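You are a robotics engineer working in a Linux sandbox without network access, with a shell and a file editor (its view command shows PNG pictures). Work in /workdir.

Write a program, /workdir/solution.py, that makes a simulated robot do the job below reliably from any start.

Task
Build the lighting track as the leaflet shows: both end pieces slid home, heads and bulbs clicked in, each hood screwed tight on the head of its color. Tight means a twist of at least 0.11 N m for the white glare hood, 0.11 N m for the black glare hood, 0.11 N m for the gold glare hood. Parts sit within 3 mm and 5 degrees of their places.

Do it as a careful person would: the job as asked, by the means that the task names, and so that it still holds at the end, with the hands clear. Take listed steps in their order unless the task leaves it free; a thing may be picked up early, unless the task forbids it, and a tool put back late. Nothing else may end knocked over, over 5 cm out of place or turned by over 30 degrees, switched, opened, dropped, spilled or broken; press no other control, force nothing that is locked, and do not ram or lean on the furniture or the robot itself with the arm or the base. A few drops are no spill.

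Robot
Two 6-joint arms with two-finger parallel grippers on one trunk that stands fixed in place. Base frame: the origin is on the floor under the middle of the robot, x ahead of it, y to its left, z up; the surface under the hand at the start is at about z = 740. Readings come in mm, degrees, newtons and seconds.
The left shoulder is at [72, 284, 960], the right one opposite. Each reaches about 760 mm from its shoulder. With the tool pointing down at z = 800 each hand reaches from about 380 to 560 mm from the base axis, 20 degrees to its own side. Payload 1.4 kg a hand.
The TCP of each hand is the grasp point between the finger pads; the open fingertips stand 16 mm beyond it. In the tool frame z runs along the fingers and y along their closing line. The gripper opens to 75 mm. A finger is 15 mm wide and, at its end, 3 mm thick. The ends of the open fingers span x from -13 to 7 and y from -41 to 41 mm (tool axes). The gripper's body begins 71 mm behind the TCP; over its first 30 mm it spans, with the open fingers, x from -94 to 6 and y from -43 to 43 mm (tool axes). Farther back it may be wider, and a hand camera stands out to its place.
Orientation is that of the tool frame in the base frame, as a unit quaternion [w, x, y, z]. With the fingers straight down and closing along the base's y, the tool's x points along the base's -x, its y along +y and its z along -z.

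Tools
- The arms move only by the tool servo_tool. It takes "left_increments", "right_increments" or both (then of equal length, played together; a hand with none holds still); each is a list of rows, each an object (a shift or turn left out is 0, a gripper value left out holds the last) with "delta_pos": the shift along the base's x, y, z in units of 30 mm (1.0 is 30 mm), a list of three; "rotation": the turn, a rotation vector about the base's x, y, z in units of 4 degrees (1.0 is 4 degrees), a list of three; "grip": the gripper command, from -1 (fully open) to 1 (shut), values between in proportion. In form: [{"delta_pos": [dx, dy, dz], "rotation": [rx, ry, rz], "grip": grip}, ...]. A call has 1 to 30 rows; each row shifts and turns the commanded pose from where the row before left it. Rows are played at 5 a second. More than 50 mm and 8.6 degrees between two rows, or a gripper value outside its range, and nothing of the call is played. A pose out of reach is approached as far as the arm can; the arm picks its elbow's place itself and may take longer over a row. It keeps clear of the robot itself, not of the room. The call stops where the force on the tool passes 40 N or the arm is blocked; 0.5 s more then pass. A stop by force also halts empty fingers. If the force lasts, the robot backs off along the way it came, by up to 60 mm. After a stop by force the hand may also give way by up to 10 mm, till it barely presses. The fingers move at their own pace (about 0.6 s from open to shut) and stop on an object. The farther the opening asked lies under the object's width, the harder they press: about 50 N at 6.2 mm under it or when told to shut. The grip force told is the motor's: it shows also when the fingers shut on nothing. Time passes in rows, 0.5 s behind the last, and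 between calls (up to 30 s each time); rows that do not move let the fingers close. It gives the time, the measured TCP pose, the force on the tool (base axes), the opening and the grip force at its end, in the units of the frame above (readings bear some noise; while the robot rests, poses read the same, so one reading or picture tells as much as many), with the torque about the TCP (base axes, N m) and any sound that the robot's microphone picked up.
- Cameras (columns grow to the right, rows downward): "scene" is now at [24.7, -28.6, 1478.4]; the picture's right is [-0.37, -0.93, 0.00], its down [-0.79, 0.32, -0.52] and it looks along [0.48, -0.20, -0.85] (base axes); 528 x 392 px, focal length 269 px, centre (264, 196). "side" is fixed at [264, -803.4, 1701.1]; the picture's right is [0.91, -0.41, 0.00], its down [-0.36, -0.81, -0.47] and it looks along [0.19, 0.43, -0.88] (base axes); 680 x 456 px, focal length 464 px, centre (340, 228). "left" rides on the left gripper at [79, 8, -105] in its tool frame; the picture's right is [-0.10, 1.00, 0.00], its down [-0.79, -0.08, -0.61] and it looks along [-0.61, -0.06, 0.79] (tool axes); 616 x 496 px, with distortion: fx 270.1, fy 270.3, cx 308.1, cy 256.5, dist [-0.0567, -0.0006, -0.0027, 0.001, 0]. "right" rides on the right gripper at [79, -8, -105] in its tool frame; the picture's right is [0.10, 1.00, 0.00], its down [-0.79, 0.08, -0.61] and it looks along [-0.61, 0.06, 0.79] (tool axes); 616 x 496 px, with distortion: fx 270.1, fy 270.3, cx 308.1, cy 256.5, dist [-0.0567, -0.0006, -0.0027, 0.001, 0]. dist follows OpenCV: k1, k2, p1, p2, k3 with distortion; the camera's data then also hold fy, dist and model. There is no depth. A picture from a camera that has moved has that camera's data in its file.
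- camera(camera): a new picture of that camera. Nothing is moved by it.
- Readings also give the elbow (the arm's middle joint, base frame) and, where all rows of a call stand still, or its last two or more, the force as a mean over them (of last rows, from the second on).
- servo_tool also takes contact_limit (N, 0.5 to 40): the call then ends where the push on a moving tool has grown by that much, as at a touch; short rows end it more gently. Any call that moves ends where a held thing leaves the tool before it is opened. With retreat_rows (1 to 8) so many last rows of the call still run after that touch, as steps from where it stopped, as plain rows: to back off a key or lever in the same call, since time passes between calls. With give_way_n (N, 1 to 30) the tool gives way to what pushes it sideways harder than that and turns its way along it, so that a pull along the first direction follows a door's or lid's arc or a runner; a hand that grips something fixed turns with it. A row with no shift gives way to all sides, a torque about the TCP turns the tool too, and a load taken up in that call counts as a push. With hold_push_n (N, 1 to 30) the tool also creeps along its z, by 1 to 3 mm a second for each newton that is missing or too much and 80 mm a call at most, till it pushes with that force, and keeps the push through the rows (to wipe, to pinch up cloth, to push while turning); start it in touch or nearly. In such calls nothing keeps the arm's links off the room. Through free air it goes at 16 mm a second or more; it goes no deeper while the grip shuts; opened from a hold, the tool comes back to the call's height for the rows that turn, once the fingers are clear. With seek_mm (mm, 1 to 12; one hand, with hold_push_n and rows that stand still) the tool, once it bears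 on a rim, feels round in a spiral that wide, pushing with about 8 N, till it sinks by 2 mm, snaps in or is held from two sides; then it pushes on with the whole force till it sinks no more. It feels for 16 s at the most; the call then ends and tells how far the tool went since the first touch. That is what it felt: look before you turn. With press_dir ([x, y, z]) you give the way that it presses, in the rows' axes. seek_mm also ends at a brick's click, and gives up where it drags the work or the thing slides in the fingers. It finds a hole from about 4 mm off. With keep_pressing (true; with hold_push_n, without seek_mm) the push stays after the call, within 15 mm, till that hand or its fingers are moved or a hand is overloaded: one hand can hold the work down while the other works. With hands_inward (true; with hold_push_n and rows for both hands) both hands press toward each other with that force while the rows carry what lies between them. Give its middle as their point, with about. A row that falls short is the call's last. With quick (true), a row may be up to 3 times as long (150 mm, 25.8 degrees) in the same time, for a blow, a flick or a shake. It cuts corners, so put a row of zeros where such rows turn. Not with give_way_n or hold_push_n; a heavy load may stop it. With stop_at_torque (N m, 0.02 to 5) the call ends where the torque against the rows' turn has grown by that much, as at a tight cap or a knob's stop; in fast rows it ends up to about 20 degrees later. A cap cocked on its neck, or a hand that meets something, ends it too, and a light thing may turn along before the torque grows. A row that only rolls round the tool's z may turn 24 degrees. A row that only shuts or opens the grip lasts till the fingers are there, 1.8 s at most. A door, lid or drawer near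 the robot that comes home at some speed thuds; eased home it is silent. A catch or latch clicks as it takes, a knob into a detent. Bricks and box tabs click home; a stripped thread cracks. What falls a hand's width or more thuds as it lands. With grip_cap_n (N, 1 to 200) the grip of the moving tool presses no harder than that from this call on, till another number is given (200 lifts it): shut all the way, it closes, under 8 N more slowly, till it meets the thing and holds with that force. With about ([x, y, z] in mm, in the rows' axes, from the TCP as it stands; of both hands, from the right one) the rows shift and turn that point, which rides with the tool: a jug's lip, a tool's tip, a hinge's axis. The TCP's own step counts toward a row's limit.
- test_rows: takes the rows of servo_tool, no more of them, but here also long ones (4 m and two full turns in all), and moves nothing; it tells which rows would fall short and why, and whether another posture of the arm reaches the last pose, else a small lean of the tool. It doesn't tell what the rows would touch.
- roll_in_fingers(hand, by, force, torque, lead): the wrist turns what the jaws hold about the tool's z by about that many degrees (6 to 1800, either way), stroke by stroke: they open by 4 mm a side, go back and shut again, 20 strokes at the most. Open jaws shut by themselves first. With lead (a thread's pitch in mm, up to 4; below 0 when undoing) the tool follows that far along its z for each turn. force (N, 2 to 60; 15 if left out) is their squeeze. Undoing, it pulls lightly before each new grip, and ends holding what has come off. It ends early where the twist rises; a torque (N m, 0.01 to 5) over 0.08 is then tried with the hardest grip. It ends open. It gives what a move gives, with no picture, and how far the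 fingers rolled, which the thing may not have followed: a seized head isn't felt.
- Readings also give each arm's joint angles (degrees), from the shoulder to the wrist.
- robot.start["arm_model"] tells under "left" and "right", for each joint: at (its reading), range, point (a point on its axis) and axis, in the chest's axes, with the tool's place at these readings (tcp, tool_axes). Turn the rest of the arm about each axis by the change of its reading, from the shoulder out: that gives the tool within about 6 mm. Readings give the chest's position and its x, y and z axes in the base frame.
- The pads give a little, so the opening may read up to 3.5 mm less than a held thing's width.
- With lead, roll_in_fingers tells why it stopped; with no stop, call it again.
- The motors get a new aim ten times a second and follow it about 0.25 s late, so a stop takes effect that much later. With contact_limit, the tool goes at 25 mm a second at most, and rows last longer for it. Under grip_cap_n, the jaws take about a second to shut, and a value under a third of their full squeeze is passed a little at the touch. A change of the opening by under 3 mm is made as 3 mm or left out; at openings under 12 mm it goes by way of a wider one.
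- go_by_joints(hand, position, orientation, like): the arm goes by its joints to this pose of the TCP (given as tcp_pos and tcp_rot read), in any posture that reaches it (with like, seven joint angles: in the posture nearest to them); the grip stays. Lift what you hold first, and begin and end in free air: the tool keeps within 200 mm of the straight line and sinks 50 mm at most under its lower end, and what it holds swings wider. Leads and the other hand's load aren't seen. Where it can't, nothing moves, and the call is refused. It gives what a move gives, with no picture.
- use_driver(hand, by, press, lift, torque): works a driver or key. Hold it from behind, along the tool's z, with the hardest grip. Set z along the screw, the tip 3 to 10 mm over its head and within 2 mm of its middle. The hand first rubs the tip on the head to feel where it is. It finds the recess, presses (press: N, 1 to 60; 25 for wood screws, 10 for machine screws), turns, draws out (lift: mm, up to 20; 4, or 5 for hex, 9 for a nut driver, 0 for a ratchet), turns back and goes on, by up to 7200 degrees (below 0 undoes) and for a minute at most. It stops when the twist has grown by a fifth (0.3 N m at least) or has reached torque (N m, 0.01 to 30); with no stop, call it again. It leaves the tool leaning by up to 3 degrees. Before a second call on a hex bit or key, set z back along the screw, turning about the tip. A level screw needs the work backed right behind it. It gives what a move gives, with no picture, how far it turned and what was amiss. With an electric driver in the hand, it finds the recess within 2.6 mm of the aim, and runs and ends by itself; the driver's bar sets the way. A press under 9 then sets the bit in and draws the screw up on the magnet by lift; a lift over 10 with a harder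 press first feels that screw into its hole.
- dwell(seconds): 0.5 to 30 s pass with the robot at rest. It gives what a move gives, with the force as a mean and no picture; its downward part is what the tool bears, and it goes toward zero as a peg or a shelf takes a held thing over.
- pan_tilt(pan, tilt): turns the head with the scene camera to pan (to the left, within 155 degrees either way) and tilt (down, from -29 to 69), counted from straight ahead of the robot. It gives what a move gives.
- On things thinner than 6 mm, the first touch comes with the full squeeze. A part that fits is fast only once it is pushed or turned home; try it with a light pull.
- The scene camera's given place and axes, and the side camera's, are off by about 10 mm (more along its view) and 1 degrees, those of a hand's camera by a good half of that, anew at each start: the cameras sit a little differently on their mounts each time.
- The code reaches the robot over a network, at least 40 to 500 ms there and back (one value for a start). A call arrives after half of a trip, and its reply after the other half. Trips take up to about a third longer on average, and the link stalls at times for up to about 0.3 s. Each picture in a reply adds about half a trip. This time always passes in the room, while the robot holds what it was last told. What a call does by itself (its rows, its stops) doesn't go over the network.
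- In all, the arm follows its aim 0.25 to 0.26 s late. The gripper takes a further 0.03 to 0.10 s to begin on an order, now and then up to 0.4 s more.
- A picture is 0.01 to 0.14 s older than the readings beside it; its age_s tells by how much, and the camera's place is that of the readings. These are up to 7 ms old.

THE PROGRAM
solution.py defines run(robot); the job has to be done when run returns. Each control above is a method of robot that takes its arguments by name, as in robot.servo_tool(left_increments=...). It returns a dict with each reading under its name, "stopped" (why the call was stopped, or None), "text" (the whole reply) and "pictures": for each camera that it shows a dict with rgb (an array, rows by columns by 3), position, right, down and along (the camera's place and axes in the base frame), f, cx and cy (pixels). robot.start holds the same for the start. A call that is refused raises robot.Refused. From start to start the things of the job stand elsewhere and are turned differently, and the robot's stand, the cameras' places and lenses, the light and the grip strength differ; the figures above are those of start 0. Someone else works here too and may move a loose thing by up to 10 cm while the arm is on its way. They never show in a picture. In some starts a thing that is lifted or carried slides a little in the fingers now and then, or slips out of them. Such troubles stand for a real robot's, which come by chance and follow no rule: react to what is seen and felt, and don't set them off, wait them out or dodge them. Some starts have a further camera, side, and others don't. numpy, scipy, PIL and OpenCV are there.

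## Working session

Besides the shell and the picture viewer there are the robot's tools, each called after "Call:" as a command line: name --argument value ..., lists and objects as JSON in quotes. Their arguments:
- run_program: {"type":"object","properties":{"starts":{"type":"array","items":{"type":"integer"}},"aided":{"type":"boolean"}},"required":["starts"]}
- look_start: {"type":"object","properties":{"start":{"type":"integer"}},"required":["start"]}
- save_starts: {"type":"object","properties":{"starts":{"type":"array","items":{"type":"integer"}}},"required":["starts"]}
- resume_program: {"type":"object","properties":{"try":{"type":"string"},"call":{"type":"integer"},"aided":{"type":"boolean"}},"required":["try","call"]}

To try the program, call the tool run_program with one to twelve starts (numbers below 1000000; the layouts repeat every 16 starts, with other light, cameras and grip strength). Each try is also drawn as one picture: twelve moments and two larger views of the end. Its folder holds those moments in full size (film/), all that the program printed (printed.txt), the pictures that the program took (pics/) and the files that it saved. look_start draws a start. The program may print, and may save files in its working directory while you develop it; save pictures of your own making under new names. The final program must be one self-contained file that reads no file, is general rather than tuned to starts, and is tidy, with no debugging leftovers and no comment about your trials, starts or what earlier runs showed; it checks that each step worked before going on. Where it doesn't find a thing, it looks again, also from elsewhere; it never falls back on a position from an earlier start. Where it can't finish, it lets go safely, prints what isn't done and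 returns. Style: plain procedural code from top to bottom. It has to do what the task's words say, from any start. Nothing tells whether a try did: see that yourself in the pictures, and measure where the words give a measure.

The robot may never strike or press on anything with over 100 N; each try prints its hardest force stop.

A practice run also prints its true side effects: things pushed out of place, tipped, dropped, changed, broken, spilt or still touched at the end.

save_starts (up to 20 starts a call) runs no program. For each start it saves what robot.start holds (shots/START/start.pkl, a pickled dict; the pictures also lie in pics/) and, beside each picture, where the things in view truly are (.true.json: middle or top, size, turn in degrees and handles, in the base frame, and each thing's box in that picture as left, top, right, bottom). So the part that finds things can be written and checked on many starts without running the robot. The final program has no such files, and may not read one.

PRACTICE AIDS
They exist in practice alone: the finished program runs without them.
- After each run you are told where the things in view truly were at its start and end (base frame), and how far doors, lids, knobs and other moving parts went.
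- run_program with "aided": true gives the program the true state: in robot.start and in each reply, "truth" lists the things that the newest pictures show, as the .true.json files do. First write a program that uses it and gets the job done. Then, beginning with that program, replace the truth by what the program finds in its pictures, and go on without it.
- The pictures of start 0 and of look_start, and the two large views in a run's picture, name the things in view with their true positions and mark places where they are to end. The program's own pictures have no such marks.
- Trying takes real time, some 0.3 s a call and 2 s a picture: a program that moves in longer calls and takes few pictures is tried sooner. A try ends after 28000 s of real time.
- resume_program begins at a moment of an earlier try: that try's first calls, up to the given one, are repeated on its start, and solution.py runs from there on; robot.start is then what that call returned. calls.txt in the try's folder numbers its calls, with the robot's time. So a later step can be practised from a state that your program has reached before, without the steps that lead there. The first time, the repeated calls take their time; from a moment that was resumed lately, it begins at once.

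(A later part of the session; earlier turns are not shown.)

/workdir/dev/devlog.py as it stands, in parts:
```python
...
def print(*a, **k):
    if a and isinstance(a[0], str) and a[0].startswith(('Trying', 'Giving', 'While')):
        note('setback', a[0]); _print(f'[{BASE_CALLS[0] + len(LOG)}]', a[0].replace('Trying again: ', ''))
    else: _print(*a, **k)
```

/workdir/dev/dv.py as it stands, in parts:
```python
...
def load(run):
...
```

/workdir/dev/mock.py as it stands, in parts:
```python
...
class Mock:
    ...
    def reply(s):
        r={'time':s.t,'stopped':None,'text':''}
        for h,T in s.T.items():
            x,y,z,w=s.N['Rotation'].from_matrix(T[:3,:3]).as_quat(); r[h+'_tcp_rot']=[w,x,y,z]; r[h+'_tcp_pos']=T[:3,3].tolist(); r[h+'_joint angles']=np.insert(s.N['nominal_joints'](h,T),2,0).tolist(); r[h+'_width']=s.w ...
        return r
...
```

Call:
run_program --starts '[1,2,3,4,5,6,7,9,10,11,12,13]' --aided true

```text
start 1: the program ran to its end; ended at 1433 s after 668 calls; force stops 0; side effects: none; picture: runs/027_start1/film.png
truly, at the start (base frame, mm): power feed middle [322.0, -56.0, 753.0], turned -88.0 degrees; end cap middle [418.0, -24.0, 753.0], turned 97.0 degrees; white track head middle [408.0, 287.0, 766.0], turned -125.0 degrees; black track head middle [660.0, 369.0, 769.0], turned 97.0 degrees; gold track head middle [555.0, 242.0, 766.0], turned 166.0 degrees; spot bulb middle [726.0, -80.0, 765.0], turned -12.0 degrees; spot bulb middle [662.0, -202.0, 765.0], turned -144.0 degrees; spot bulb middle [611.0, -23.0, 765.0], turned 30.0 degrees; white glare hood middle [562.0, -448.0, 763.0], turned 1.0 degrees; black glare hood middle [596.0, -563.0, 763.0], turned -160.0 degrees; gold glare hood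 middle [440.0, -460.0, 763.0], turned -157.0 degrees; bulb block middle [608.0, -215.0, 751.0], turned -90.0 degrees
truly, at the end (base frame, mm): power feed middle [511.0, 130.0, 765.0], turned -91.0 degrees; end cap middle [511.0, -273.0, 765.0], turned -90.0 degrees; white track head middle [651.0, -36.0, 769.0], turned 92.0 degrees; black track head middle [511.0, -80.0, 806.0], turned 90.0 degrees; gold track head middle [511.0, -190.0, 806.0], turned 91.0 degrees; spot bulb middle [511.0, -80.0, 844.0], turned 19.0 degrees; spot bulb middle [511.0, -190.0, 844.0], turned -69.0 degrees; spot bulb middle [612.0, -37.0, 769.0], turned 92.0 degrees; white glare hood middle [587.0, -38.0, 769.0], turned 92.0 degrees; black glare hood middle [596.0, -563.0, 763.0], turned -160.0 degrees; gold glare hood middle [440.0, -460.0, 763.0], turned -157.0 degrees
[78] the power feed does not enter the track.
[214] the black head is not where it was.
[235] the black head is not where it was.
[518] the white hood is not between the fingers.
[524] the white hood is not where it was.
[620] the white hood is not where it was.
[632] the white hood is not where it was.
[665] no way to take the white hood to its place.
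[665] no way to take the white hood to its place.
[665] no way to take the white hood to its place.
[665] no way to take the white hood to its place.
[665] no way to take the white hood to its place.
[665] Giving up: the white hood could not be fitted.
Not done: white hood, black hood, gold hood.
real 2368 s, cpu 160 s, 147 views

start 2: the program ran to its end; ended at 2003 s after 946 calls; force stops 0; side effects: none; picture: runs/027_start2/film.png
truly, at the start (base frame, mm): power feed middle [372.0, 340.0, 753.0], turned 170.0 degrees; end cap middle [367.0, -222.0, 753.0], turned -163.0 degrees; white track head middle [382.0, 169.0, 768.0], turned 85.0 degrees; black track head middle [523.0, 0.0, 768.0], turned 1.0 degrees; gold track head middle [600.0, 290.0, 776.0], turned 61.0 degrees; spot bulb middle [687.0, -246.0, 759.0], turned -99.0 degrees; spot bulb middle [590.0, -529.0, 765.0], turned -11.0 degrees; spot bulb middle [291.0, -215.0, 765.0], turned 10.0 degrees; white glare hood middle [664.0, -380.0, 763.0], turned -88.0 degrees; black glare hood middle [539.0, -429.0, 763.0], turned -97.0 degrees; gold glare hood middle [329.0, -574.0, 763.0], turned -130.0 degrees; head block middle [561.0, 190.0, 751.0], turned -90.0 degrees
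truly, at the end (base frame, mm): power feed middle [461.0, 130.0, 765.0], turned -90.0 degrees; end cap middle [461.0, -274.0, 765.0], turned -89.0 degrees; white track head middle [461.0, 30.0, 806.0], turned 89.0 degrees; black track head middle [461.0, -79.0, 806.0], turned 89.0 degrees; gold track head middle [461.0, -190.0, 806.0], turned 89.0 degrees; spot bulb middle [461.0, -78.0, 844.0], turned -99.0 degrees; spot bulb middle [461.0, -189.0, 844.0], turned 16.0 degrees; spot bulb middle [462.0, 30.0, 844.0], turned -9.0 degrees; white glare hood middle [462.0, 30.0, 865.0], turned -30.0 degrees; black glare hood middle [461.0, -78.0, 866.0], turned 64.0 degrees; gold glare hood middle [461.0, -189.0, 865.0], turned -15.0 degrees
[238] the white head does not go in.
[288] no clear way.
[404] the bulb 1 is not where it was.
The lighting track is built.
real 3302 s, cpu 131 s, 131 views

start 3: the program ran to its end; ended at 1549 s after 820 calls; force stops 0; side effects: none; picture: runs/027_start3/film.png
truly, at the start (base frame, mm): power feed middle [254.0, 302.0, 753.0], turned 58.0 degrees; end cap middle [286.0, 26.0, 753.0], turned 87.0 degrees; white track head middle [297.0, 178.0, 766.0], turned 166.0 degrees; black track head middle [613.0, 266.0, 766.0], turned -64.0 degrees; gold track head middle [587.0, 369.0, 766.0], turned -33.0 degrees; spot bulb middle [451.0, -222.0, 765.0], turned -29.0 degrees; spot bulb middle [626.0, -115.0, 765.0], turned -33.0 degrees; spot bulb middle [582.0, 114.0, 765.0], turned -58.0 degrees; white glare hood middle [466.0, -326.0, 763.0], turned -136.0 degrees; black glare hood middle [288.0, -210.0, 763.0], turned 10.0 degrees; gold glare hood middle [307.0, -399.0, 763.0], turned -38.0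 degrees; bulb block middle [508.0, -65.0, 751.0], turned -90.0 degrees; head block middle [503.0, 317.0, 751.0], turned -85.0 degrees
truly, at the end (base frame, mm): power feed middle [411.0, 280.0, 765.0], turned -90.0 degrees; end cap middle [411.0, -123.0, 765.0], turned -90.0 degrees; white track head middle [412.0, 179.0, 806.0], turned 89.0 degrees; black track head middle [411.0, 70.0, 806.0], turned 89.0 degrees; gold track head middle [411.0, -40.0, 806.0], turned 89.0 degrees; spot bulb middle [410.0, -40.0, 844.0], turned -106.0 degrees; spot bulb middle [411.0, 70.0, 845.0], turned -67.0 degrees; spot bulb middle [413.0, 179.0, 844.0], turned -103.0 degrees; white glare hood middle [414.0, 179.0, 866.0], turned -119.0 degrees; black glare hood middle [411.0, 70.0, 865.0], turned 23.0 degrees; gold glare hood middle [410.0, -40.0, 865.0], turned 38.0 degrees
[533] the black hood sits badly in the fingers.
[671] the gold hood is not where it was.
The lighting track is built.
real 2648 s, cpu 93 s, 107 views

start 4: the program ran to its end; ended at 1406 s after 772 calls; force stops 0; side effects: none; picture: runs/027_start4/film.png
truly, at the start (base frame, mm): power feed middle [225.0, 49.0, 753.0], turned 122.0 degrees; end cap middle [241.0, -472.0, 753.0], turned -120.0 degrees; white track head middle [475.0, 325.0, 766.0], turned 100.0 degrees; black track head middle [403.0, 218.0, 766.0], turned 44.0 degrees; gold track head middle [487.0, -39.0, 769.0], turned 15.0 degrees; spot bulb middle [622.0, 49.0, 765.0], turned -131.0 degrees; spot bulb middle [315.0, -225.0, 765.0], turned 151.0 degrees; spot bulb middle [409.0, -507.0, 765.0], turned 38.0 degrees; white glare hood middle [610.0, -488.0, 763.0], turned 139.0 degrees;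 black glare hood middle [501.0, -537.0, 763.0], turned -104.0 degrees; gold glare hood middle [498.0, -450.0, 763.0], turned -10.0 degrees; head block middle [511.0, 140.0, 751.0], turned -90.0 degrees
truly, at the end (base frame, mm): power feed middle [411.0, 80.0, 765.0], turned -90.0 degrees; end cap middle [411.0, -323.0, 765.0], turned -90.0 degrees; white track head middle [412.0, -20.0, 806.0], turned 89.0 degrees; black track head middle [411.0, -130.0, 806.0], turned 89.0 degrees; gold track head middle [411.0, -240.0, 806.0], turned 89.0 degrees; spot bulb middle [412.0, -20.0, 844.0], turned -148.0 degrees; spot bulb middle [412.0, -129.0, 844.0], turned 179.0 degrees; spot bulb middle [411.0, -240.0, 844.0], turned -54.0 degrees; white glare hood middle [413.0, -20.0, 866.0], turned -164.0 degrees; black glare hood middle [412.0, -129.0, 866.0], turned -60.0 degrees; gold glare hood middle [411.0, -240.0, 865.0], turned 60.0 degrees
The lighting track is built.
real 2409 s, cpu 87 s, 99 views

start 5: the program ran to its end; ended at 1544 s after 804 calls; force stops 4, the hardest at 42 N; side effects: none; picture: runs/027_start5/film.png
truly, at the start (base frame, mm): power feed middle [364.0, 546.0, 753.0], turned 119.0 degrees; end cap middle [362.0, -202.0, 753.0], turned -61.0 degrees; white track head middle [334.0, 260.0, 768.0], turned 98.0 degrees; black track head middle [385.0, 404.0, 778.0], turned 180.0 degrees; gold track head middle [641.0, 473.0, 766.0], turned -6.0 degrees; spot bulb middle [517.0, 228.0, 765.0], turned 152.0 degrees; spot bulb middle [612.0, 195.0, 765.0], turned -147.0 degrees; spot bulb middle [292.0, -285.0, 765.0], turned 59.0 degrees; white glare hood middle [490.0, -291.0, 763.0], turned 36.0 degrees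; black glare hood middle [625.0, -159.0, 763.0], turned 124.0 degrees; gold glare hood middle [267.0, 120.0, 763.0], turned -51.0 degrees; head block middle [574.0, 453.0, 751.0], turned -89.0 degrees; bulb block middle [508.0, 35.0, 751.0], turned -90.0 degrees
truly, at the end (base frame, mm): power feed middle [411.0, 380.0, 765.0], turned -90.0 degrees; end cap middle [412.0, -23.0, 765.0], turned -89.0 degrees; white track head middle [411.0, 280.0, 806.0], turned 89.0 degrees; black track head middle [411.0, 171.0, 806.0], turned 89.0 degrees; gold track head middle [411.0, 60.0, 806.0], turned 89.0 degrees; spot bulb middle [411.0, 280.0, 844.0], turned 151.0 degrees; spot bulb middle [411.0, 171.0, 844.0], turned -73.0 degrees; spot bulb middle [412.0, 60.0, 844.0], turned 13.0 degrees; white glare hood middle [411.0, 280.0, 865.0], turned 35.0 degrees; black glare hood middle [411.0, 171.0, 865.0], turned 153.0 degrees; gold glare hood middle [412.0, 60.0, 865.0], turned 72.0 degrees
[103] the power feed does not enter the track.
[254] the hand has met something.
The lighting track is built.
real 2654 s, cpu 94 s, 113 views

start 6: the program ran to its end; ended at 1648 s after 810 calls; force stops 0; side effects: none; picture: runs/027_start6/film.png
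truly, at the start (base frame, mm): power feed middle [373.0, 376.0, 753.0], turned 123.0 degrees; end cap middle [271.0, -23.0, 753.0], turned 153.0 degrees; white track head middle [636.0, -50.0, 766.0], turned 11.0 degrees; black track head middle [384.0, 261.0, 766.0], turned 7.0 degrees; gold track head middle [409.0, 458.0, 766.0], turned 115.0 degrees; spot bulb middle [640.0, -321.0, 765.0], turned 12.0 degrees; spot bulb middle [621.0, -225.0, 759.0], turned -93.0 degrees; spot bulb middle [440.0, -554.0, 765.0], turned 130.0 degrees; white glare hood middle [587.0, -511.0, 763.0], turned 169.0 degrees; black glare hood middle [306.0, -292.0, 763.0], turned 40.0 degrees; gold glare hood middle [404.0, -367.0, 763.0], turned -25.0 degrees; head block middle [561.0, 240.0, 751.0], turned -90.0 degrees; bulb block middle [558.0, -165.0, 751.0], turned -90.0 degrees
truly, at the end (base frame, mm): power feed middle [460.0, 180.0, 765.0], turned -89.0 degrees; end cap middle [461.0, -223.0, 765.0], turned -90.0 degrees; white track head middle [461.0, 80.0, 806.0], turned 89.0 degrees; black track head middle [461.0, -30.0, 806.0], turned 89.0 degrees; gold track head middle [461.0, -140.0, 806.0], turned 89.0 degrees; spot bulb middle [461.0, -30.0, 844.0], turned -10.0 degrees; spot bulb middle [461.0, 80.0, 844.0], turned -137.0 degrees; spot bulb middle [461.0, -140.0, 844.0], turned 144.0 degrees; white glare hood middle [461.0, 80.0, 865.0], turned -147.0 degrees; black glare hood middle [461.0, -30.0, 865.0], turned -144.0 degrees; gold glare hood middle [461.0, -140.0, 865.0], turned 78.0 degrees
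[121] the end cap is not fast in its place.
[129] the end cap sits badly in the fingers.
The lighting track is built.
real 2678 s, cpu 101 s, 105 views

start 7: the program ran to its end; ended at 1902 s after 1034 calls; force stops 0; side effects: none; picture: runs/027_start7/film.png
truly, at the start (base frame, mm): power feed middle [286.0, 363.0, 753.0], turned -108.0 degrees; end cap middle [245.0, -81.0, 753.0], turned 90.0 degrees; white track head middle [534.0, 306.0, 772.0], turned 49.0 degrees; black track head middle [475.0, 451.0, 780.0], turned 158.0 degrees; gold track head middle [509.0, 658.0, 769.0], turned 173.0 degrees; spot bulb middle [553.0, -74.0, 765.0], turned 106.0 degrees; spot bulb middle [367.0, 287.0, 765.0], turned -61.0 degrees; spot bulb middle [304.0, 117.0, 765.0], turned -80.0 degrees; white glare hood middle [646.0, -75.0, 763.0], turned 69.0 degrees; black glare hood middle [634.0, -278.0, 763.0], turned -85.0 degrees; gold glare hood middle [545.0, -202.0, 763.0], turned 120.0 degrees
truly, at the end (base frame, mm): power feed middle [461.0, 430.0, 765.0], turned -90.0 degrees; end cap middle [461.0, 27.0, 765.0], turned -90.0 degrees; white track head middle [462.0, 330.0, 806.0], turned 89.0 degrees; black track head middle [461.0, 220.0, 806.0], turned 89.0 degrees; gold track head middle [462.0, 110.0, 806.0], turned 89.0 degrees; spot bulb middle [463.0, 110.0, 844.0], turned 60.0 degrees; spot bulb middle [463.0, 330.0, 844.0], turned 148.0 degrees; spot bulb middle [461.0, 220.0, 844.0], turned -167.0 degrees; white glare hood middle [463.0, 329.0, 865.0], turned 136.0 degrees; black glare hood middle [461.0, 220.0, 865.0], turned -71.0 degrees; gold glare hood middle [464.0, 110.0, 866.0], turned -76.0 degrees
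[108] the power feed does not enter the track.
[272] the end cap does not enter the track.
The lighting track is built.
real 2980 s, cpu 120 s, 157 views

start 9: the program ran to its end; ended at 2328 s after 1101 calls; force stops 0; side effects: none; picture: runs/027_start9/film.png
truly, at the start (base frame, mm): power feed middle [499.0, 796.0, 753.0], turned -18.0 degrees; end cap middle [510.0, 41.0, 753.0], turned -141.0 degrees; white track head middle [525.0, 424.0, 766.0], turned -112.0 degrees; black track head middle [613.0, 592.0, 766.0], turned -36.0 degrees; gold track head middle [310.0, 738.0, 766.0], turned -86.0 degrees; spot bulb middle [300.0, 515.0, 765.0], turned 57.0 degrees; spot bulb middle [256.0, 268.0, 765.0], turned -22.0 degrees; spot bulb middle [594.0, 331.0, 765.0], turned -109.0 degrees; white glare hood middle [606.0, 184.0, 763.0], turned -58.0 degrees; black glare hood middle [238.0, 166.0, 763.0], turned -36.0 degrees; gold glare hood middle [534.0, -130.0, 763.0], turned 76.0 degrees; bulb block middle [508.0, 235.0, 751.0], turned -90.0 degrees
truly, at the end (base frame, mm): power feed middle [410.0, 580.0, 765.0], turned -90.0 degrees; end cap middle [411.0, 177.0, 765.0], turned -90.0 degrees; white track head middle [411.0, 480.0, 806.0], turned 89.0 degrees; black track head middle [411.0, 370.0, 806.0], turned 89.0 degrees; gold track head middle [411.0, 260.0, 806.0], turned 89.0 degrees; spot bulb middle [411.0, 480.0, 844.0], turned -35.0 degrees; spot bulb middle [412.0, 260.0, 844.0], turned -22.0 degrees; spot bulb middle [411.0, 370.0, 844.0], turned -95.0 degrees; white glare hood middle [411.0, 480.0, 865.0], turned 58.0 degrees; black glare hood middle [411.0, 370.0, 865.0], turned 70.0 degrees;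 gold glare hood middle [412.0, 260.0, 865.0], turned 166.0 degrees
[149] the power feed does not enter the track.
[216] the power feed does not enter the track.
[434] the white head does not go in.
The lighting track is built.
real 3757 s, cpu 114 s, 154 views

start 10: the program ran to its end; ended at 1818 s after 787 calls; force stops 0; side effects: none; picture: runs/027_start10/film.png
truly, at the start (base frame, mm): power feed middle [220.0, 436.0, 753.0], turned 8.0 degrees; end cap middle [356.0, -64.0, 753.0], turned -49.0 degrees; white track head middle [330.0, 218.0, 766.0], turned -150.0 degrees; black track head middle [595.0, 501.0, 766.0], turned -21.0 degrees; gold track head middle [353.0, 705.0, 766.0], turned -137.0 degrees; spot bulb middle [597.0, 220.0, 765.0], turned -138.0 degrees; spot bulb middle [502.0, 358.0, 765.0], turned -91.0 degrees; spot bulb middle [213.0, 185.0, 765.0], turned -154.0 degrees; white glare hood middle [532.0, -187.0, 763.0], turned 55.0 degrees; black glare hood middle [607.0, -69.0, 763.0], turned 66.0 degrees; gold glare hood middle [342.0, -214.0, 763.0], turned 120.0 degrees; bulb block middle [540.0, 206.0, 751.0], turned -87.0 degrees; head block middle [511.0, 540.0, 751.0], turned -90.0 degrees
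truly, at the end (base frame, mm): power feed middle [412.0, 481.0, 765.0], turned -91.0 degrees; end cap middle [411.0, 77.0, 765.0], turned -90.0 degrees; white track head middle [411.0, 380.0, 806.0], turned 89.0 degrees; black track head middle [411.0, 270.0, 806.0], turned 89.0 degrees; gold track head middle [411.0, 160.0, 806.0], turned 89.0 degrees; spot bulb middle [412.0, 270.0, 844.0], turned -109.0 degrees; spot bulb middle [412.0, 379.0, 844.0], turned -10.0 degrees; spot bulb middle [412.0, 160.0, 844.0], turned 117.0 degrees; white glare hood middle [412.0, 379.0, 866.0], turned 145.0 degrees; black glare hood middle [412.0, 270.0, 865.0], turned 155.0 degrees; gold glare hood middle [412.0, 160.0, 865.0], turned -120.0 degrees; head block middle [511.0, 540.0, 751.0], turned -90.0 degrees
[242] the bulb 1 is not where it was.
The lighting track is built.
real 2780 s, cpu 102 s, 108 views

start 11: the program ran to its end; ended at 1771 s after 879 calls; force stops 1, the hardest at 42 N; side effects: none; picture: runs/027_start11/film.png
truly, at the start (base frame, mm): power feed middle [343.0, 453.0, 753.0], turned 21.0 degrees; end cap middle [334.0, 12.0, 753.0], turned 113.0 degrees; white track head middle [697.0, 156.0, 766.0], turned -151.0 degrees; black track head middle [422.0, 212.0, 766.0], turned -65.0 degrees; gold track head middle [496.0, 419.0, 766.0], turned -36.0 degrees; spot bulb middle [590.0, 91.0, 765.0], turned 170.0 degrees; spot bulb middle [388.0, -231.0, 765.0], turned 13.0 degrees; spot bulb middle [730.0, -225.0, 765.0], turned 12.0 degrees; white glare hood middle [561.0, -279.0, 763.0], turned 55.0 degrees; black glare hood middle [706.0, -83.0, 763.0], turned 124.0 degrees; gold glare hood middle [466.0,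 -403.0, 763.0], turned -89.0 degrees
truly, at the end (base frame, mm): power feed middle [511.0, 280.0, 765.0], turned -90.0 degrees; end cap middle [511.0, -123.0, 765.0], turned -90.0 degrees; white track head middle [511.0, 180.0, 806.0], turned 89.0 degrees; black track head middle [511.0, 70.0, 806.0], turned 89.0 degrees; gold track head middle [511.0, -40.0, 806.0], turned 89.0 degrees; spot bulb middle [510.0, 180.0, 844.0], turned 124.0 degrees; spot bulb middle [511.0, -40.0, 844.0], turned -48.0 degrees; spot bulb middle [511.0, 70.0, 844.0], turned 28.0 degrees; white glare hood middle [510.0, 180.0, 865.0], turned 99.0 degrees; black glare hood middle [511.0, 70.0, 865.0], turned 137.0 degrees; gold glare hood middle [511.0, -40.0, 865.0], turned 96.0 degrees
[199] the hand has met something.
The lighting track is built.
real 2879 s, cpu 101 s, 118 views

start 12: the program ran to its end; ended at 754 s after 241 calls; force stops 0; side effects: none; picture: runs/027_start12/film.png
truly, at the start (base frame, mm): power feed middle [227.0, 446.0, 753.0], turned -47.0 degrees; end cap middle [292.0, -231.0, 753.0], turned -80.0 degrees; white track head middle [438.0, 550.0, 766.0], turned 123.0 degrees; black track head middle [348.0, 363.0, 768.0], turned -17.0 degrees; gold track head middle [331.0, 217.0, 767.0], turned -44.0 degrees; spot bulb middle [579.0, 118.0, 765.0], turned 83.0 degrees; spot bulb middle [585.0, 370.0, 765.0], turned -108.0 degrees; spot bulb middle [554.0, -175.0, 765.0], turned 54.0 degrees; white glare hood middle [652.0, -179.0, 763.0], turned -4.0 degrees; black glare hood middle [600.0, -35.0, 763.0], turned 14.0 degrees; gold glare hood middle [381.0, -246.0, 763.0], turned 177.0 degrees; head block middle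 [498.0, 365.0, 751.0], turned -88.0 degrees
truly, at the end (base frame, mm): power feed middle [253.0, 465.0, 753.0], turned 89.0 degrees; end cap middle [292.0, -231.0, 753.0], turned -80.0 degrees; white track head middle [438.0, 550.0, 766.0], turned 123.0 degrees; black track head middle [257.0, 614.0, 766.0], turned -2.0 degrees; gold track head middle [331.0, 217.0, 767.0], turned -44.0 degrees; spot bulb middle [579.0, 118.0, 765.0], turned 83.0 degrees; spot bulb middle [585.0, 370.0, 765.0], turned -108.0 degrees; spot bulb middle [554.0, -175.0, 765.0], turned 54.0 degrees; white glare hood middle [652.0, -179.0, 763.0], turned -4.0 degrees; black glare hood middle [600.0, -35.0, 763.0], turned 14.0 degrees; gold glare hood middle [381.0, -246.0, 763.0], turned 177.0 degrees
[71] the power feed is not where it was.
[86] the hand has met something.
[239] Giving up: the power feed could not be fitted.
Not done: power feed, end cap, white head, black head, gold head, bulb 1, bulb 2, bulb 3, white hood, black hood, gold hood.
real 1281 s, cpu 376 s, 73 views

start 13: the program ran to its end; ended at 1685 s after 857 calls; force stops 0; side effects: none; picture: runs/027_start13/film.png
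truly, at the start (base frame, mm): power feed middle [463.0, 522.0, 753.0], turned -53.0 degrees; end cap middle [260.0, -162.0, 753.0], turned -37.0 degrees; white track head middle [539.0, 116.0, 771.0], turned 34.0 degrees; black track head middle [644.0, 222.0, 766.0], turned 20.0 degrees; gold track head middle [468.0, 423.0, 766.0], turned -158.0 degrees; spot bulb middle [330.0, 242.0, 765.0], turned 68.0 degrees; spot bulb middle [645.0, -23.0, 765.0], turned -57.0 degrees; spot bulb middle [642.0, -118.0, 765.0], turned 152.0 degrees; white glare hood middle [714.0, -255.0, 763.0], turned 26.0 degrees; black glare hood middle [509.0, -504.0, 763.0], turned 38.0 degrees; gold glare hood middle [308.0, -419.0, 763.0], turned -117.0 degrees; head block middle [561.0, 290.0, 751.0], turned -90.0 degrees
truly, at the end (base frame, mm): power feed middle [461.0, 230.0, 765.0], turned -90.0 degrees; end cap middle [461.0, -173.0, 765.0], turned -90.0 degrees; white track head middle [461.0, 131.0, 806.0], turned 89.0 degrees; black track head middle [461.0, 21.0, 806.0], turned 89.0 degrees; gold track head middle [461.0, -89.0, 806.0], turned 89.0 degrees; spot bulb middle [461.0, 131.0, 844.0], turned -175.0 degrees; spot bulb middle [461.0, 21.0, 844.0], turned -103.0 degrees; spot bulb middle [461.0, -89.0, 844.0], turned 121.0 degrees; white glare hood middle [461.0, 131.0, 865.0], turned 81.0 degrees; black glare hood middle [461.0, 21.0, 865.0], turned -136.0 degrees; gold glare hood middle [462.0, -89.0, 865.0], turned -5.0 degrees
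[548] the black hood slipped out of the fingers.
[736] the gold hood slipped out of the fingers.
The lighting track is built.
real 2767 s, cpu 95 s, 113 views
```

```bash
cd /workdir; cp -r src src_027
cat dev/notes.py dev/calls.py dev/show.py; python dev/notes.py 027_start1 hang,tap,press,twist,setback,leg,hold,seat 455 530
```

```text
import pickle,sys,numpy as np
np.set_printoptions(precision=1,suppress=True,linewidth=200)
D=pickle.load(open(f'/workdir/runs/{sys.argv[1]}/log.pkl','rb')); kinds=sys.argv[2].split(',') if len(sys.argv)>2 and sys.argv[2]!='all' else None
lo,hi=(int(sys.argv[3]),int(sys.argv[4])) if len(sys.argv)>4 else (0,1e9)
for n in D['notes']:
    if (kinds is None or n[1] in kinds) and lo<=n[0]<=hi: print(*[round(float(x),2) if isinstance(x,float) else x for x in n])
import pickle,sys,numpy as np
D=pickle.load(open(f'/workdir/runs/{sys.argv[1]}/log.pkl','rb')); base=D['state']['call']-len(D['log']); lo,hi=int(sys.argv[2]),int(sys.argv[3]); names=sys.argv[4].split(',') if len(sys.argv)>4 else []
for i,(n,kw,r) in enumerate(D['log']):
    c=base+i+1
    if not lo<=c<=hi: continue
    if n!='servo_tool': print(c,n,kw); continue
    h='left' if 'left_increments' in kw else 'right'; rows=kw[h+'_increments']
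    t=[f"{[int(x) for x in u['centre']]} y{u['yaw']:.0f} t{u['tilt']}" for nm in names for u in r.get('truth') or [] if nm in u['name']]
    print(c,h[0],len(rows),'g%.1f'%rows[0]['grip'] if 'grip' in rows[0] else '',f"w={r[h+'_width']} f={r[h+'_finger_force']}",np.round(r[h+'_contact_force']).astype(int),r[h+'_ft_torque'],*t,r.get('heard') or '',r['stopped'] or '')
exec(open('/workdir/dev/lib.py').read())
D=load_run(sys.argv[1]); V=D['views']; sel=eval('V['+sys.argv[2]+']') if ':' in sys.argv[2] else [v for v in V if v['call'] in eval('['+sys.argv[2]+']')]
show(sel,int(sys.argv[3]) if len(sys.argv)>3 else 4,float(sys.argv[4]) if len(sys.argv)>4 else .72,overlay=len(sys.argv)<6)
459 hold 0.86
461 hold 0.81
467 hold 0.83
469 hang [-2.1 -0.9 -0.6 -0.2  0.6  0.1]
471 hang [-0.  -1.  -1.5  0.2  0.2 -0.1]
473 hang [-0.8  0.3  0.2  0.2  0.2  0. ]
475 hang [0.1 0.2 1.9 0.2 0.1 0. ]
477 hang [-0.6 -0.3 -0.9 -0.   0.2 -0. ]
479 tap [-1.1 -1.8 16.4]
480 press 3 [-0.9 -1.3  9.9 -0.5  0.2 -0.2] 
481 press 3 [-0.6 -0.7  7.4  0.3  0.3  0.1] 
482 press 3 [-0.2 -0.4  7.8  0.3  0.2  0.1] 
483 press 6 [-0.5  0.5  4.4  0.1  0.   0.2] 
484 press 6 [ 0.3  0.9  5.2  0.2 -0.1  0. ] 
487 leg white hood left 1.61 False 35.0
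498 hold 0.92
499 press 3 [-0.5 -0.5  4.   0.3  0.1 -0.1] 
500 press 6 [ 1.8 -1.   5.2  0.1 -0.1  0.1] 
501 twist 40.0 0.09 [-0.7  1.3 -0.2  0.4 -0.1  0.5]
502 twist 80.0 0.11 [ 0.3  1.3 -0.7  0.4 -0.2  0.5]
503 twist 110.0 0.06 [ 1.9  0.9 -0.3 -0.  -0.5  0.4]
510 twist 150.0 0.09 [ 2.4  0.4 -1.1 -0.2  0.3  0.5]
511 twist 190.0 0.1 [ 2.7 -0.6 -1.8 -0.2  0.6  0.5]
512 twist 230.0 0.1 [ 3.3 -1.8 -1.5  0.   0.8  0.2]
513 twist 240.0 0.08 [ 3.3 -1.9 -1.2  0.2  0.9  0.4]
518 setback Trying again: the white hood is not between the fingers.
521 leg white hood left 1.59 False 34.42
524 setback Trying again: the white hood is not where it was.
526 seat 0.18 160.0 [ 0.4  0.3  2.8 -0.3 -0.8 -0. ]
```

```bash
cd /workdir; python dev/calls.py 027_start1 490 522 "white track head,white glare"; python dev/t27.py 2>&1 | head -5; cat dev/t27.py
```

```text
490 l 25  w=74.3 f=0.1 [-6  4 -2] [-0.02, 0.12, -0.05] [511, 29, 806] y90 t0 [511, 29, 870] y27 t0  
491 camera {'camera': 'left'}
492 l 7  w=74.3 f=0.1 [-5  3  0] [0.01, 0.08, -0.06] [511, 29, 806] y90 t0 [511, 29, 870] y27 t0  
493 camera {'camera': 'left'}
494 l 8  w=74.3 f=0.1 [-7  5  0] [0.03, -0.05, 0.05] [511, 29, 806] y90 t0 [511, 29, 870] y27 t0  
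495 l 5  w=74.3 f=0.1 [ 4 -3 -2] [-0.09, -0.04, 0.03] [511, 29, 806] y90 t0 [511, 29, 870] y27 t0  
496 l 5  w=74.3 f=0.1 [ 6 -4 -1] [0.0, -0.08, -0.06] [511, 29, 806] y90 t0 [511, 29, 870] y27 t0  
497 l 1 g1.0 w=55.9 f=50.1 [ 7 -6  0] [0.08, 0.04, -0.01] [511, 30, 806] y90 t0 [510, 30, 870] y27 t1  
498 camera {'camera': 'left'}
499 l 5  w=55.9 f=49.8 [-5  4  3] [-0.03, -0.03, -0.01] [511, 30, 806] y90 t0 [511, 30, 870] y27 t0  
500 l 5  w=55.9 f=49.5 [-6  4  7] [-0.01, -0.06, 0.01] [511, 30, 806] y90 t0 [511, 30, 870] y27 t0  
501 l 8  w=55.9 f=49.7 [ 2 -3  5] [0.09, 0.03, 0.09] [511, 30, 806] y90 t1 [511, 30, 870] y-12 t1  
502 l 8  w=55.9 f=50.0 [-7  2  2] [-0.02, -0.08, 0.11] [511, 30, 806] y90 t1 [512, 30, 870] y-52 t1  
503 l 6  w=55.9 f=49.8 [-8  0  2] [0.06, -0.07, 0.06] [511, 30, 806] y90 t1 [512, 30, 869] y-82 t1  
504 l 5  w=55.9 f=49.7 [ 8 -3  0] [0.12, -0.03, -0.01] [511, 30, 806] y90 t1 [512, 30, 869] y-83 t1  
505 l 1 g-1.0 w=75.0 f=0.0 [ 9 -4  1] [0.0, -0.01, -0.06] [511, 30, 806] y90 t0 [512, 30, 869] y-83 t0  
506 l 23  w=75.0 f=0.1 [-1  1  0] [-0.08, 0.01, -0.07] [511, 29, 806] y90 t0 [511, 29, 869] y-83 t0  
507 l 6  w=75.0 f=0.0 [ 9 -8  1] [0.08, 0.06, -0.03] [511, 29, 806] y90 t0 [511, 29, 869] y-83 t0  
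508 l 7  w=75.0 f=0.0 [ 6 -5  0] [0.09, -0.02, 0.1] [511, 29, 806] y90 t0 [511, 29, 869] y-83 t0  
509 l 1 g1.0 w=57.1 f=50.1 [ 4 -3  0] [0.06, -0.07, 0.08] [511, 30, 806] y90 t1 [511, 30, 869] y-83 t1  
510 l 8  w=57.1 f=49.6 [ 6 -5  2] [0.12, -0.12, 0.09] [511, 30, 806] y90 t1 [512, 30, 869] y-122 t1  
511 l 8  w=57.1 f=50.1 [-5  2  0] [-0.04, -0.19, 0.1] [512, 30, 806] y90 t1 [513, 30, 869] y-162 t1  
512 l 8  w=57.1 f=49.9 [-9  1  0] [-0.13, -0.06, 0.1] [512, 30, 806] y89 t1 [513, 30, 869] y157 t1  
513 l 3  w=57.1 f=49.6 [ 8 -4  5] [0.0, -0.08, 0.08] [512, 30, 806] y89 t1 [513, 30, 869] y147 t1  
514 l 5  w=57.1 f=50.3 [ 5 -2 -3] [0.02, 0.14, -0.02] [532, 21, 834] y90 t3 [530, 23, 898] y148 t3 pop 
515 l 1 g-1.0 w=75.0 f=0.0 [ 6 -3 -1] [0.06, 0.04, 0.04] [520, 26, 816] y90 t0 [520, 26, 880] y148 t0  
516 l 23  w=75.0 f=0.1 [-8  8 -1] [-0.06, 0.02, -0.01] [488, 22, 785] y89 t101 [426, 22, 773] y70 t101  
517 l 6  w=75.0 f=0.0 [-3  3  1] [-0.04, 0.01, -0.04] [488, 22, 785] y89 t101 [426, 22, 773] y70 t101  
518 l 1 g1.0 w=0.0 f=38.1 [ 3 -2  2] [0.02, 0.06, 0.0] [488, 22, 785] y89 t101 [426, 22, 773] y70 t101  
519 l 5  w=0.0 f=38.8 [ 3 -2  1] [0.03, 0.05, -0.04] [488, 22, 785] y89 t101 [426, 22, 773] y70 t101  
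520 l 1 g0.5 w=17.0 f=0.1 [ 6 -5  1] [0.04, 0.03, 0.02] [488, 22, 785] y89 t101 [426, 22, 773] y70 t101  
521 l 8  w=17.0 f=0.1 [-6  5 -1] [-0.06, 0.03, -0.02] [488, 22, 785] y89 t101 [426, 22, 773] y70 t101  
522 l 1 g-1.0 w=75.0 f=0.1 [-1  1  0] [-0.03, 0.07, -0.03] [488, 22, 785] y89 t101 [426, 22, 773] y70 t101  
Traceback (most recent call last):
  File "/workdir/dev/t27.py", line 2, in <module>
    D=load_run(sys.argv[1]); lo,hi=int(sys.argv[2]),int(sys.argv[3]); base=D['state']['call']-len(D['log'])
               ~~~~~~~~^^^
IndexError: list index out of range
exec(open('/workdir/dev/lib.py').read())
D=load_run(sys.argv[1]); lo,hi=int(sys.argv[2]),int(sys.argv[3]); base=D['state']['call']-len(D['log'])
np.set_printoptions(precision=1)
for i,(n,kw,r) in enumerate(D['log']):
    c=base+i+1
    if lo<=c<=hi and n=='servo_tool':
        h='left' if 'left_increments' in kw else 'right'; ROBOT['reading']=r; rows=kw[h+'_increments']
        d=np.sum([np.r_[np.array(x.get('delta_pos',[0,0,0]))*30,np.array(x.get('rotation',[0,0,0]))*4] for x in rows],0)
        print(c,h[0],len(rows),'q',joints_of(h),'tool',place(tool_of(h)),'cmd',d,'F',np.round(r[h+'_contact_force']),(r['stopped'] or '')[:60],r.get('heard') or '')
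print({h:ARM[h]['errors'][6:12] for h in HANDS})
```

View /workdir/runs/027_start1/film.png

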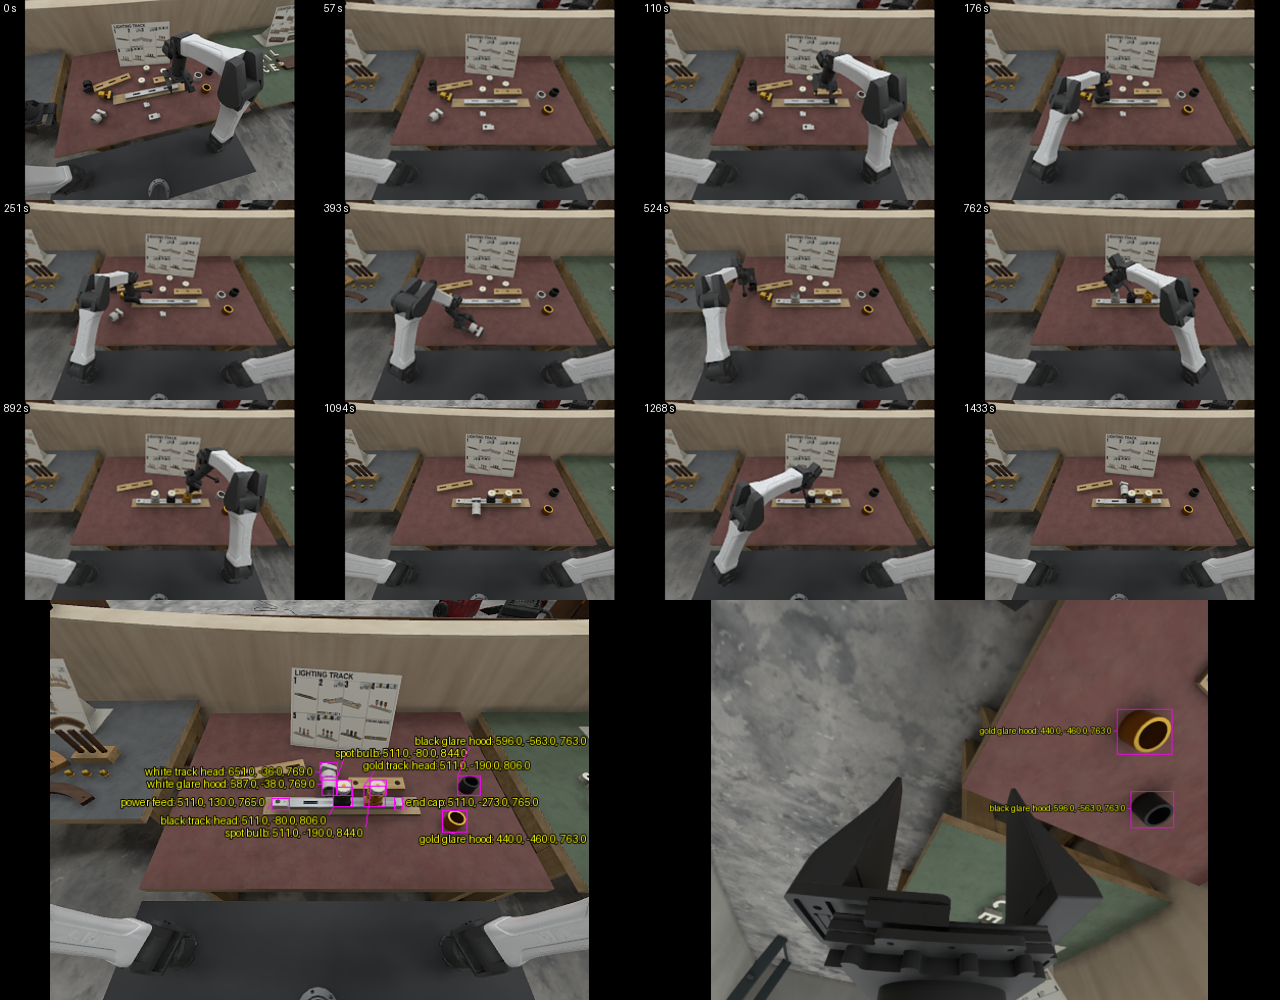

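```bash
cd /workdir; OMP_NUM_THREADS=1 python dev/t27.py 027_start1 499 516; python - <<'EOF'
import pickle
D=pickle.load(open('/workdir/runs/027_start1/log.pkl','rb'))
for c in (511,512,513,514):
    n,kw,r=D['log'][c-1]
    print(c,[([round(x*30,1) for x in w['delta_pos']],[round(x*4,1) for x in w['rotation']]) for w in kw['left_increments']])
    print([l for l in r['text'].split('\n') if not l.startswith(('right_','chest','head'))])
EOF
```

```text
499 l 5 q [ 34.6  47.7  61.9  50.6 113.9  46.4] tool [513.   27.3 881.5] cmd [-2.3  1.2 -9.2  0.8  1.  -0.3] F [-5.  4.  3.]  
500 l 5 q [ 34.5  48.1  61.4  51.  113.8  46.5] tool [513.6  27.7 880.2] cmd [-4.9  1.6 -5.9  0.2  1.5 -0.1] F [-6.  4.  7.]  
501 l 8 q [30.  39.3 78.1 31.6 91.8  6.8] tool [514.3  31.9 881.6] cmd [  2.4   2.7   4.9  -4.1  -0.8 -40.4] F [ 2. -3.  5.]  
502 l 8 q [ 25.   43.7  69.8  41.4  67.3 -31.9] tool [517.6  34.2 881.1] cmd [  0.3   4.6  -0.4  -4.    1.1 -39.3] F [-7.  2.  2.]  
503 l 6 q [ 22.7  58.1  42.2  70.   55.3 -65.8] tool [521.8  34.3 881.4] cmd [  5.6   0.2   4.6  -3.3  -0.5 -29.4] F [-8.  0.  2.]  
504 l 5 q [ 22.7  57.7  42.6  69.8  55.2 -66. ] tool [521.5  34.1 883. ] cmd [ 4.2 -3.8  8.3 -1.4 -1.3  0.8] F [ 8. -3.  0.]  
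505 l 1 q [ 22.7  57.7  43.2  69.7  55.1 -66.1] tool [520.   34.9 880.7] cmd [0 0 0 0 0 0] F [ 9. -4.  1.]  
506 l 23 q [ 35.7  62.2  32.7  76.3 120.8  69.1] tool [519.   23.5 887.7] cmd [ -1.4  -6.1  -2.3  10.2  -0.2 129.6] F [-1.  1.  0.]  
507 l 6 q [ 35.7  60.3  38.9  74.  120.9  69.8] tool [511.4  29.5 875.9] cmd [-4.4  0.9 -6.5 -1.   0.5  0.2] F [ 9. -8.  1.]  
508 l 7 q [ 35.5  58.9  40.6  71.5 120.4  69.7] tool [515.8  26.5 881. ] cmd [ 3.9 -3.5  5.6 -1.2 -1.  -0.8] F [ 6. -5. -0.]  
509 l 1 q [ 35.6  58.8  40.6  71.3 120.4  69.7] tool [516.2  25.7 881.8] cmd [0 0 0 0 0 0] F [ 4. -3. -0.]  
510 l 8 q [ 32.2  42.5  72.4  37.6 103.3  26.1] tool [516.9  29.3 880.7] cmd [ -6.6   3.7  -6.9  -3.4   1.5 -40.9] F [ 6. -5.  2.]  
511 l 8 q [ 27.1  41.2  75.1  33.9  78.2 -11.7] tool [518.7  31.4 879.9] cmd [ -2.4   6.   -3.   -3.4   1.3 -39.5] F [-5.  2.  0.]  
512 l 8 q [ 23.3  54.   50.5  60.9  57.7 -54. ] tool [522.3  31.6 880.2] cmd [  5.9   1.5   5.4  -4.7  -0.3 -39.2] F [-9.  1.  0.]  
513 l 3 q [ 22.8  62.   35.   74.6  54.9 -65.6] tool [523.2  31.5 880.5] cmd [ 1.9 -0.3  1.6 -1.1 -0.2 -9.8] F [ 8. -4.  5.]  
514 l 5 q [ 22.9  68.4  20.5  82.5  54.9 -65.1] tool [528.5  28.  888.7] cmd [ 14.2 -10.3  15.3  -2.2  -1.9   0.9] F [ 5. -2. -3.]  pop
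515 l 1 q [ 22.8  68.3  20.8  81.7  54.9 -65.1] tool [531.2  27.8 888.6] cmd [0 0 0 0 0 0] F [ 6. -3. -1.]  
516 l 23 q [ 35.6  57.3  42.3  70.1 119.8  69.2] tool [515.4  23.8 886.6] cmd [-15.6   1.4 -11.3  10.9   1.5 129.5] F [-8.  8. -1.]  
{'left': array([ 0.2, -0.2,  0.1, -3.5,  1.7, -2. ]), 'right': array([ 0.2, -0.4,  0.1,  2. ,  0.8, -0.1])}
511 [([-0.2, 0.8, -0.2], [-0.5, 0.0, -5.7]), ([-0.1, 0.7, -0.1], [-0.5, 0.0, -5.7]), ([-0.0, 0.7, -0.0], [-0.5, 0.0, -5.7]), ([0.0, 0.7, -0.4], [-0.5, 0.1, -5.6]), ([-1.3, 1.4, -1.3], [-0.3, 0.5, -5.6]), ([-1.2, 1.3, -1.1], [-0.4, 0.5, -5.6]), ([0.4, 0.5, 0.1], [-0.7, 0.1, -5.6]), ([0.0, 0.0, 0.0], [0.0, 0.0, 0.0])]
['time: 1046.1', 'left_tcp_pos: [512.4, 39.7, 875.2]', 'left_tcp_rot: [0.24, 0.345, 0.898, -0.133]', 'left_contact_force: [-5.3, 1.9, 0.1]', 'left_ft_torque: [-0.04, -0.19, 0.1]', 'left_width: 57.1', 'left_finger_force: 50.1', 'left_joint angles: [27.1, 41.2, 0.0, 75.1, 33.9, 78.1, -11.8]', 'left_elbow: [232.8, 212.2, 1159.0]', "left joints allow a turn about the tool's z of: [100.0, -130.0]"]
512 [([0.5, 0.4, 0.6], [-0.7, 0.0, -5.6]), ([0.7, 0.3, 0.6], [-0.7, -0.0, -5.6]), ([0.8, 0.3, 0.7], [-0.7, -0.0, -5.6]), ([0.9, 0.2, 0.8], [-0.7, -0.0, -5.6]), ([1.0, 0.2, 0.9], [-0.7, -0.1, -5.6]), ([1.0, 0.1, 0.9], [-0.6, -0.1, -5.6]), ([1.1, 0.0, 0.9], [-0.6, -0.1, -5.6]), ([0.0, 0.0, 0.0], [0.0, 0.0, 0.0])]
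['time: 1048.4', 'left_tcp_pos: [514.3, 40.5, 879.2]', 'left_tcp_rot: [0.191, 0.622, 0.722, -0.234]', 'left_contact_force: [-8.7, 1.3, 0.0]', 'left_ft_torque: [-0.13, -0.06, 0.1]', 'left_width: 57.1', 'left_finger_force: 49.9', 'left_joint angles: [23.2, 53.9, 0.0, 50.7, 60.7, 57.6, -54.0]', 'left_elbow: [273.9, 208.0, 1114.9]', "left joints allow a turn about the tool's z of: [60.0, -180.0]"]
513 [([1.0, -0.1, 0.8], [-0.5, -0.1, -4.9]), ([1.0, -0.2, 0.8], [-0.5, -0.1, -4.9]), ([0.0, 0.0, 0.0], [0.0, 0.0, 0.0])]
['time: 1049.8', 'left_tcp_pos: [514.8, 40.7, 880.6]', 'left_tcp_rot: [0.175, 0.679, 0.666, -0.254]', 'left_contact_force: [8.4, -3.5, 5.1]', 'left_ft_torque: [0.0, -0.08, 0.08]', 'left_width: 57.1', 'left_finger_force: 49.6', 'left_joint angles: [22.8, 62.0, 0.0, 34.9, 74.7, 55.0, -65.6]', 'left_elbow: [293.0, 202.0, 1084.0]', "left joints allow a turn about the tool's z of: [50.0, -10.0]"]
514 [([3.9, -2.7, 3.8], [-0.5, -0.5, 0.2]), ([3.7, -2.6, 3.8], [-0.5, -0.5, 0.2]), ([3.4, -2.5, 3.8], [-0.5, -0.5, 0.2]), ([3.2, -2.4, 3.8], [-0.5, -0.5, 0.2]), ([0.0, 0.0, 0.0], [0.0, 0.0, 0.0])]
['time: 1051.5', 'left_tcp_pos: [519.8, 37.7, 888.8]', 'left_tcp_rot: [0.175, 0.676, 0.669, -0.255]', 'left_contact_force: [4.9, -2.5, -3.2]', 'left_ft_torque: [0.02, 0.14, -0.02]', 'left_width: 57.1', 'left_finger_force: 50.3', 'left_joint angles: [22.9, 68.4, 0.0, 20.5, 82.5, 54.9, -65.1]', 'left_elbow: [305.0, 197.0, 1057.0]', "left joints allow a turn about the tool's z of: [50.0, 0.0]", 'heard: pop']
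```

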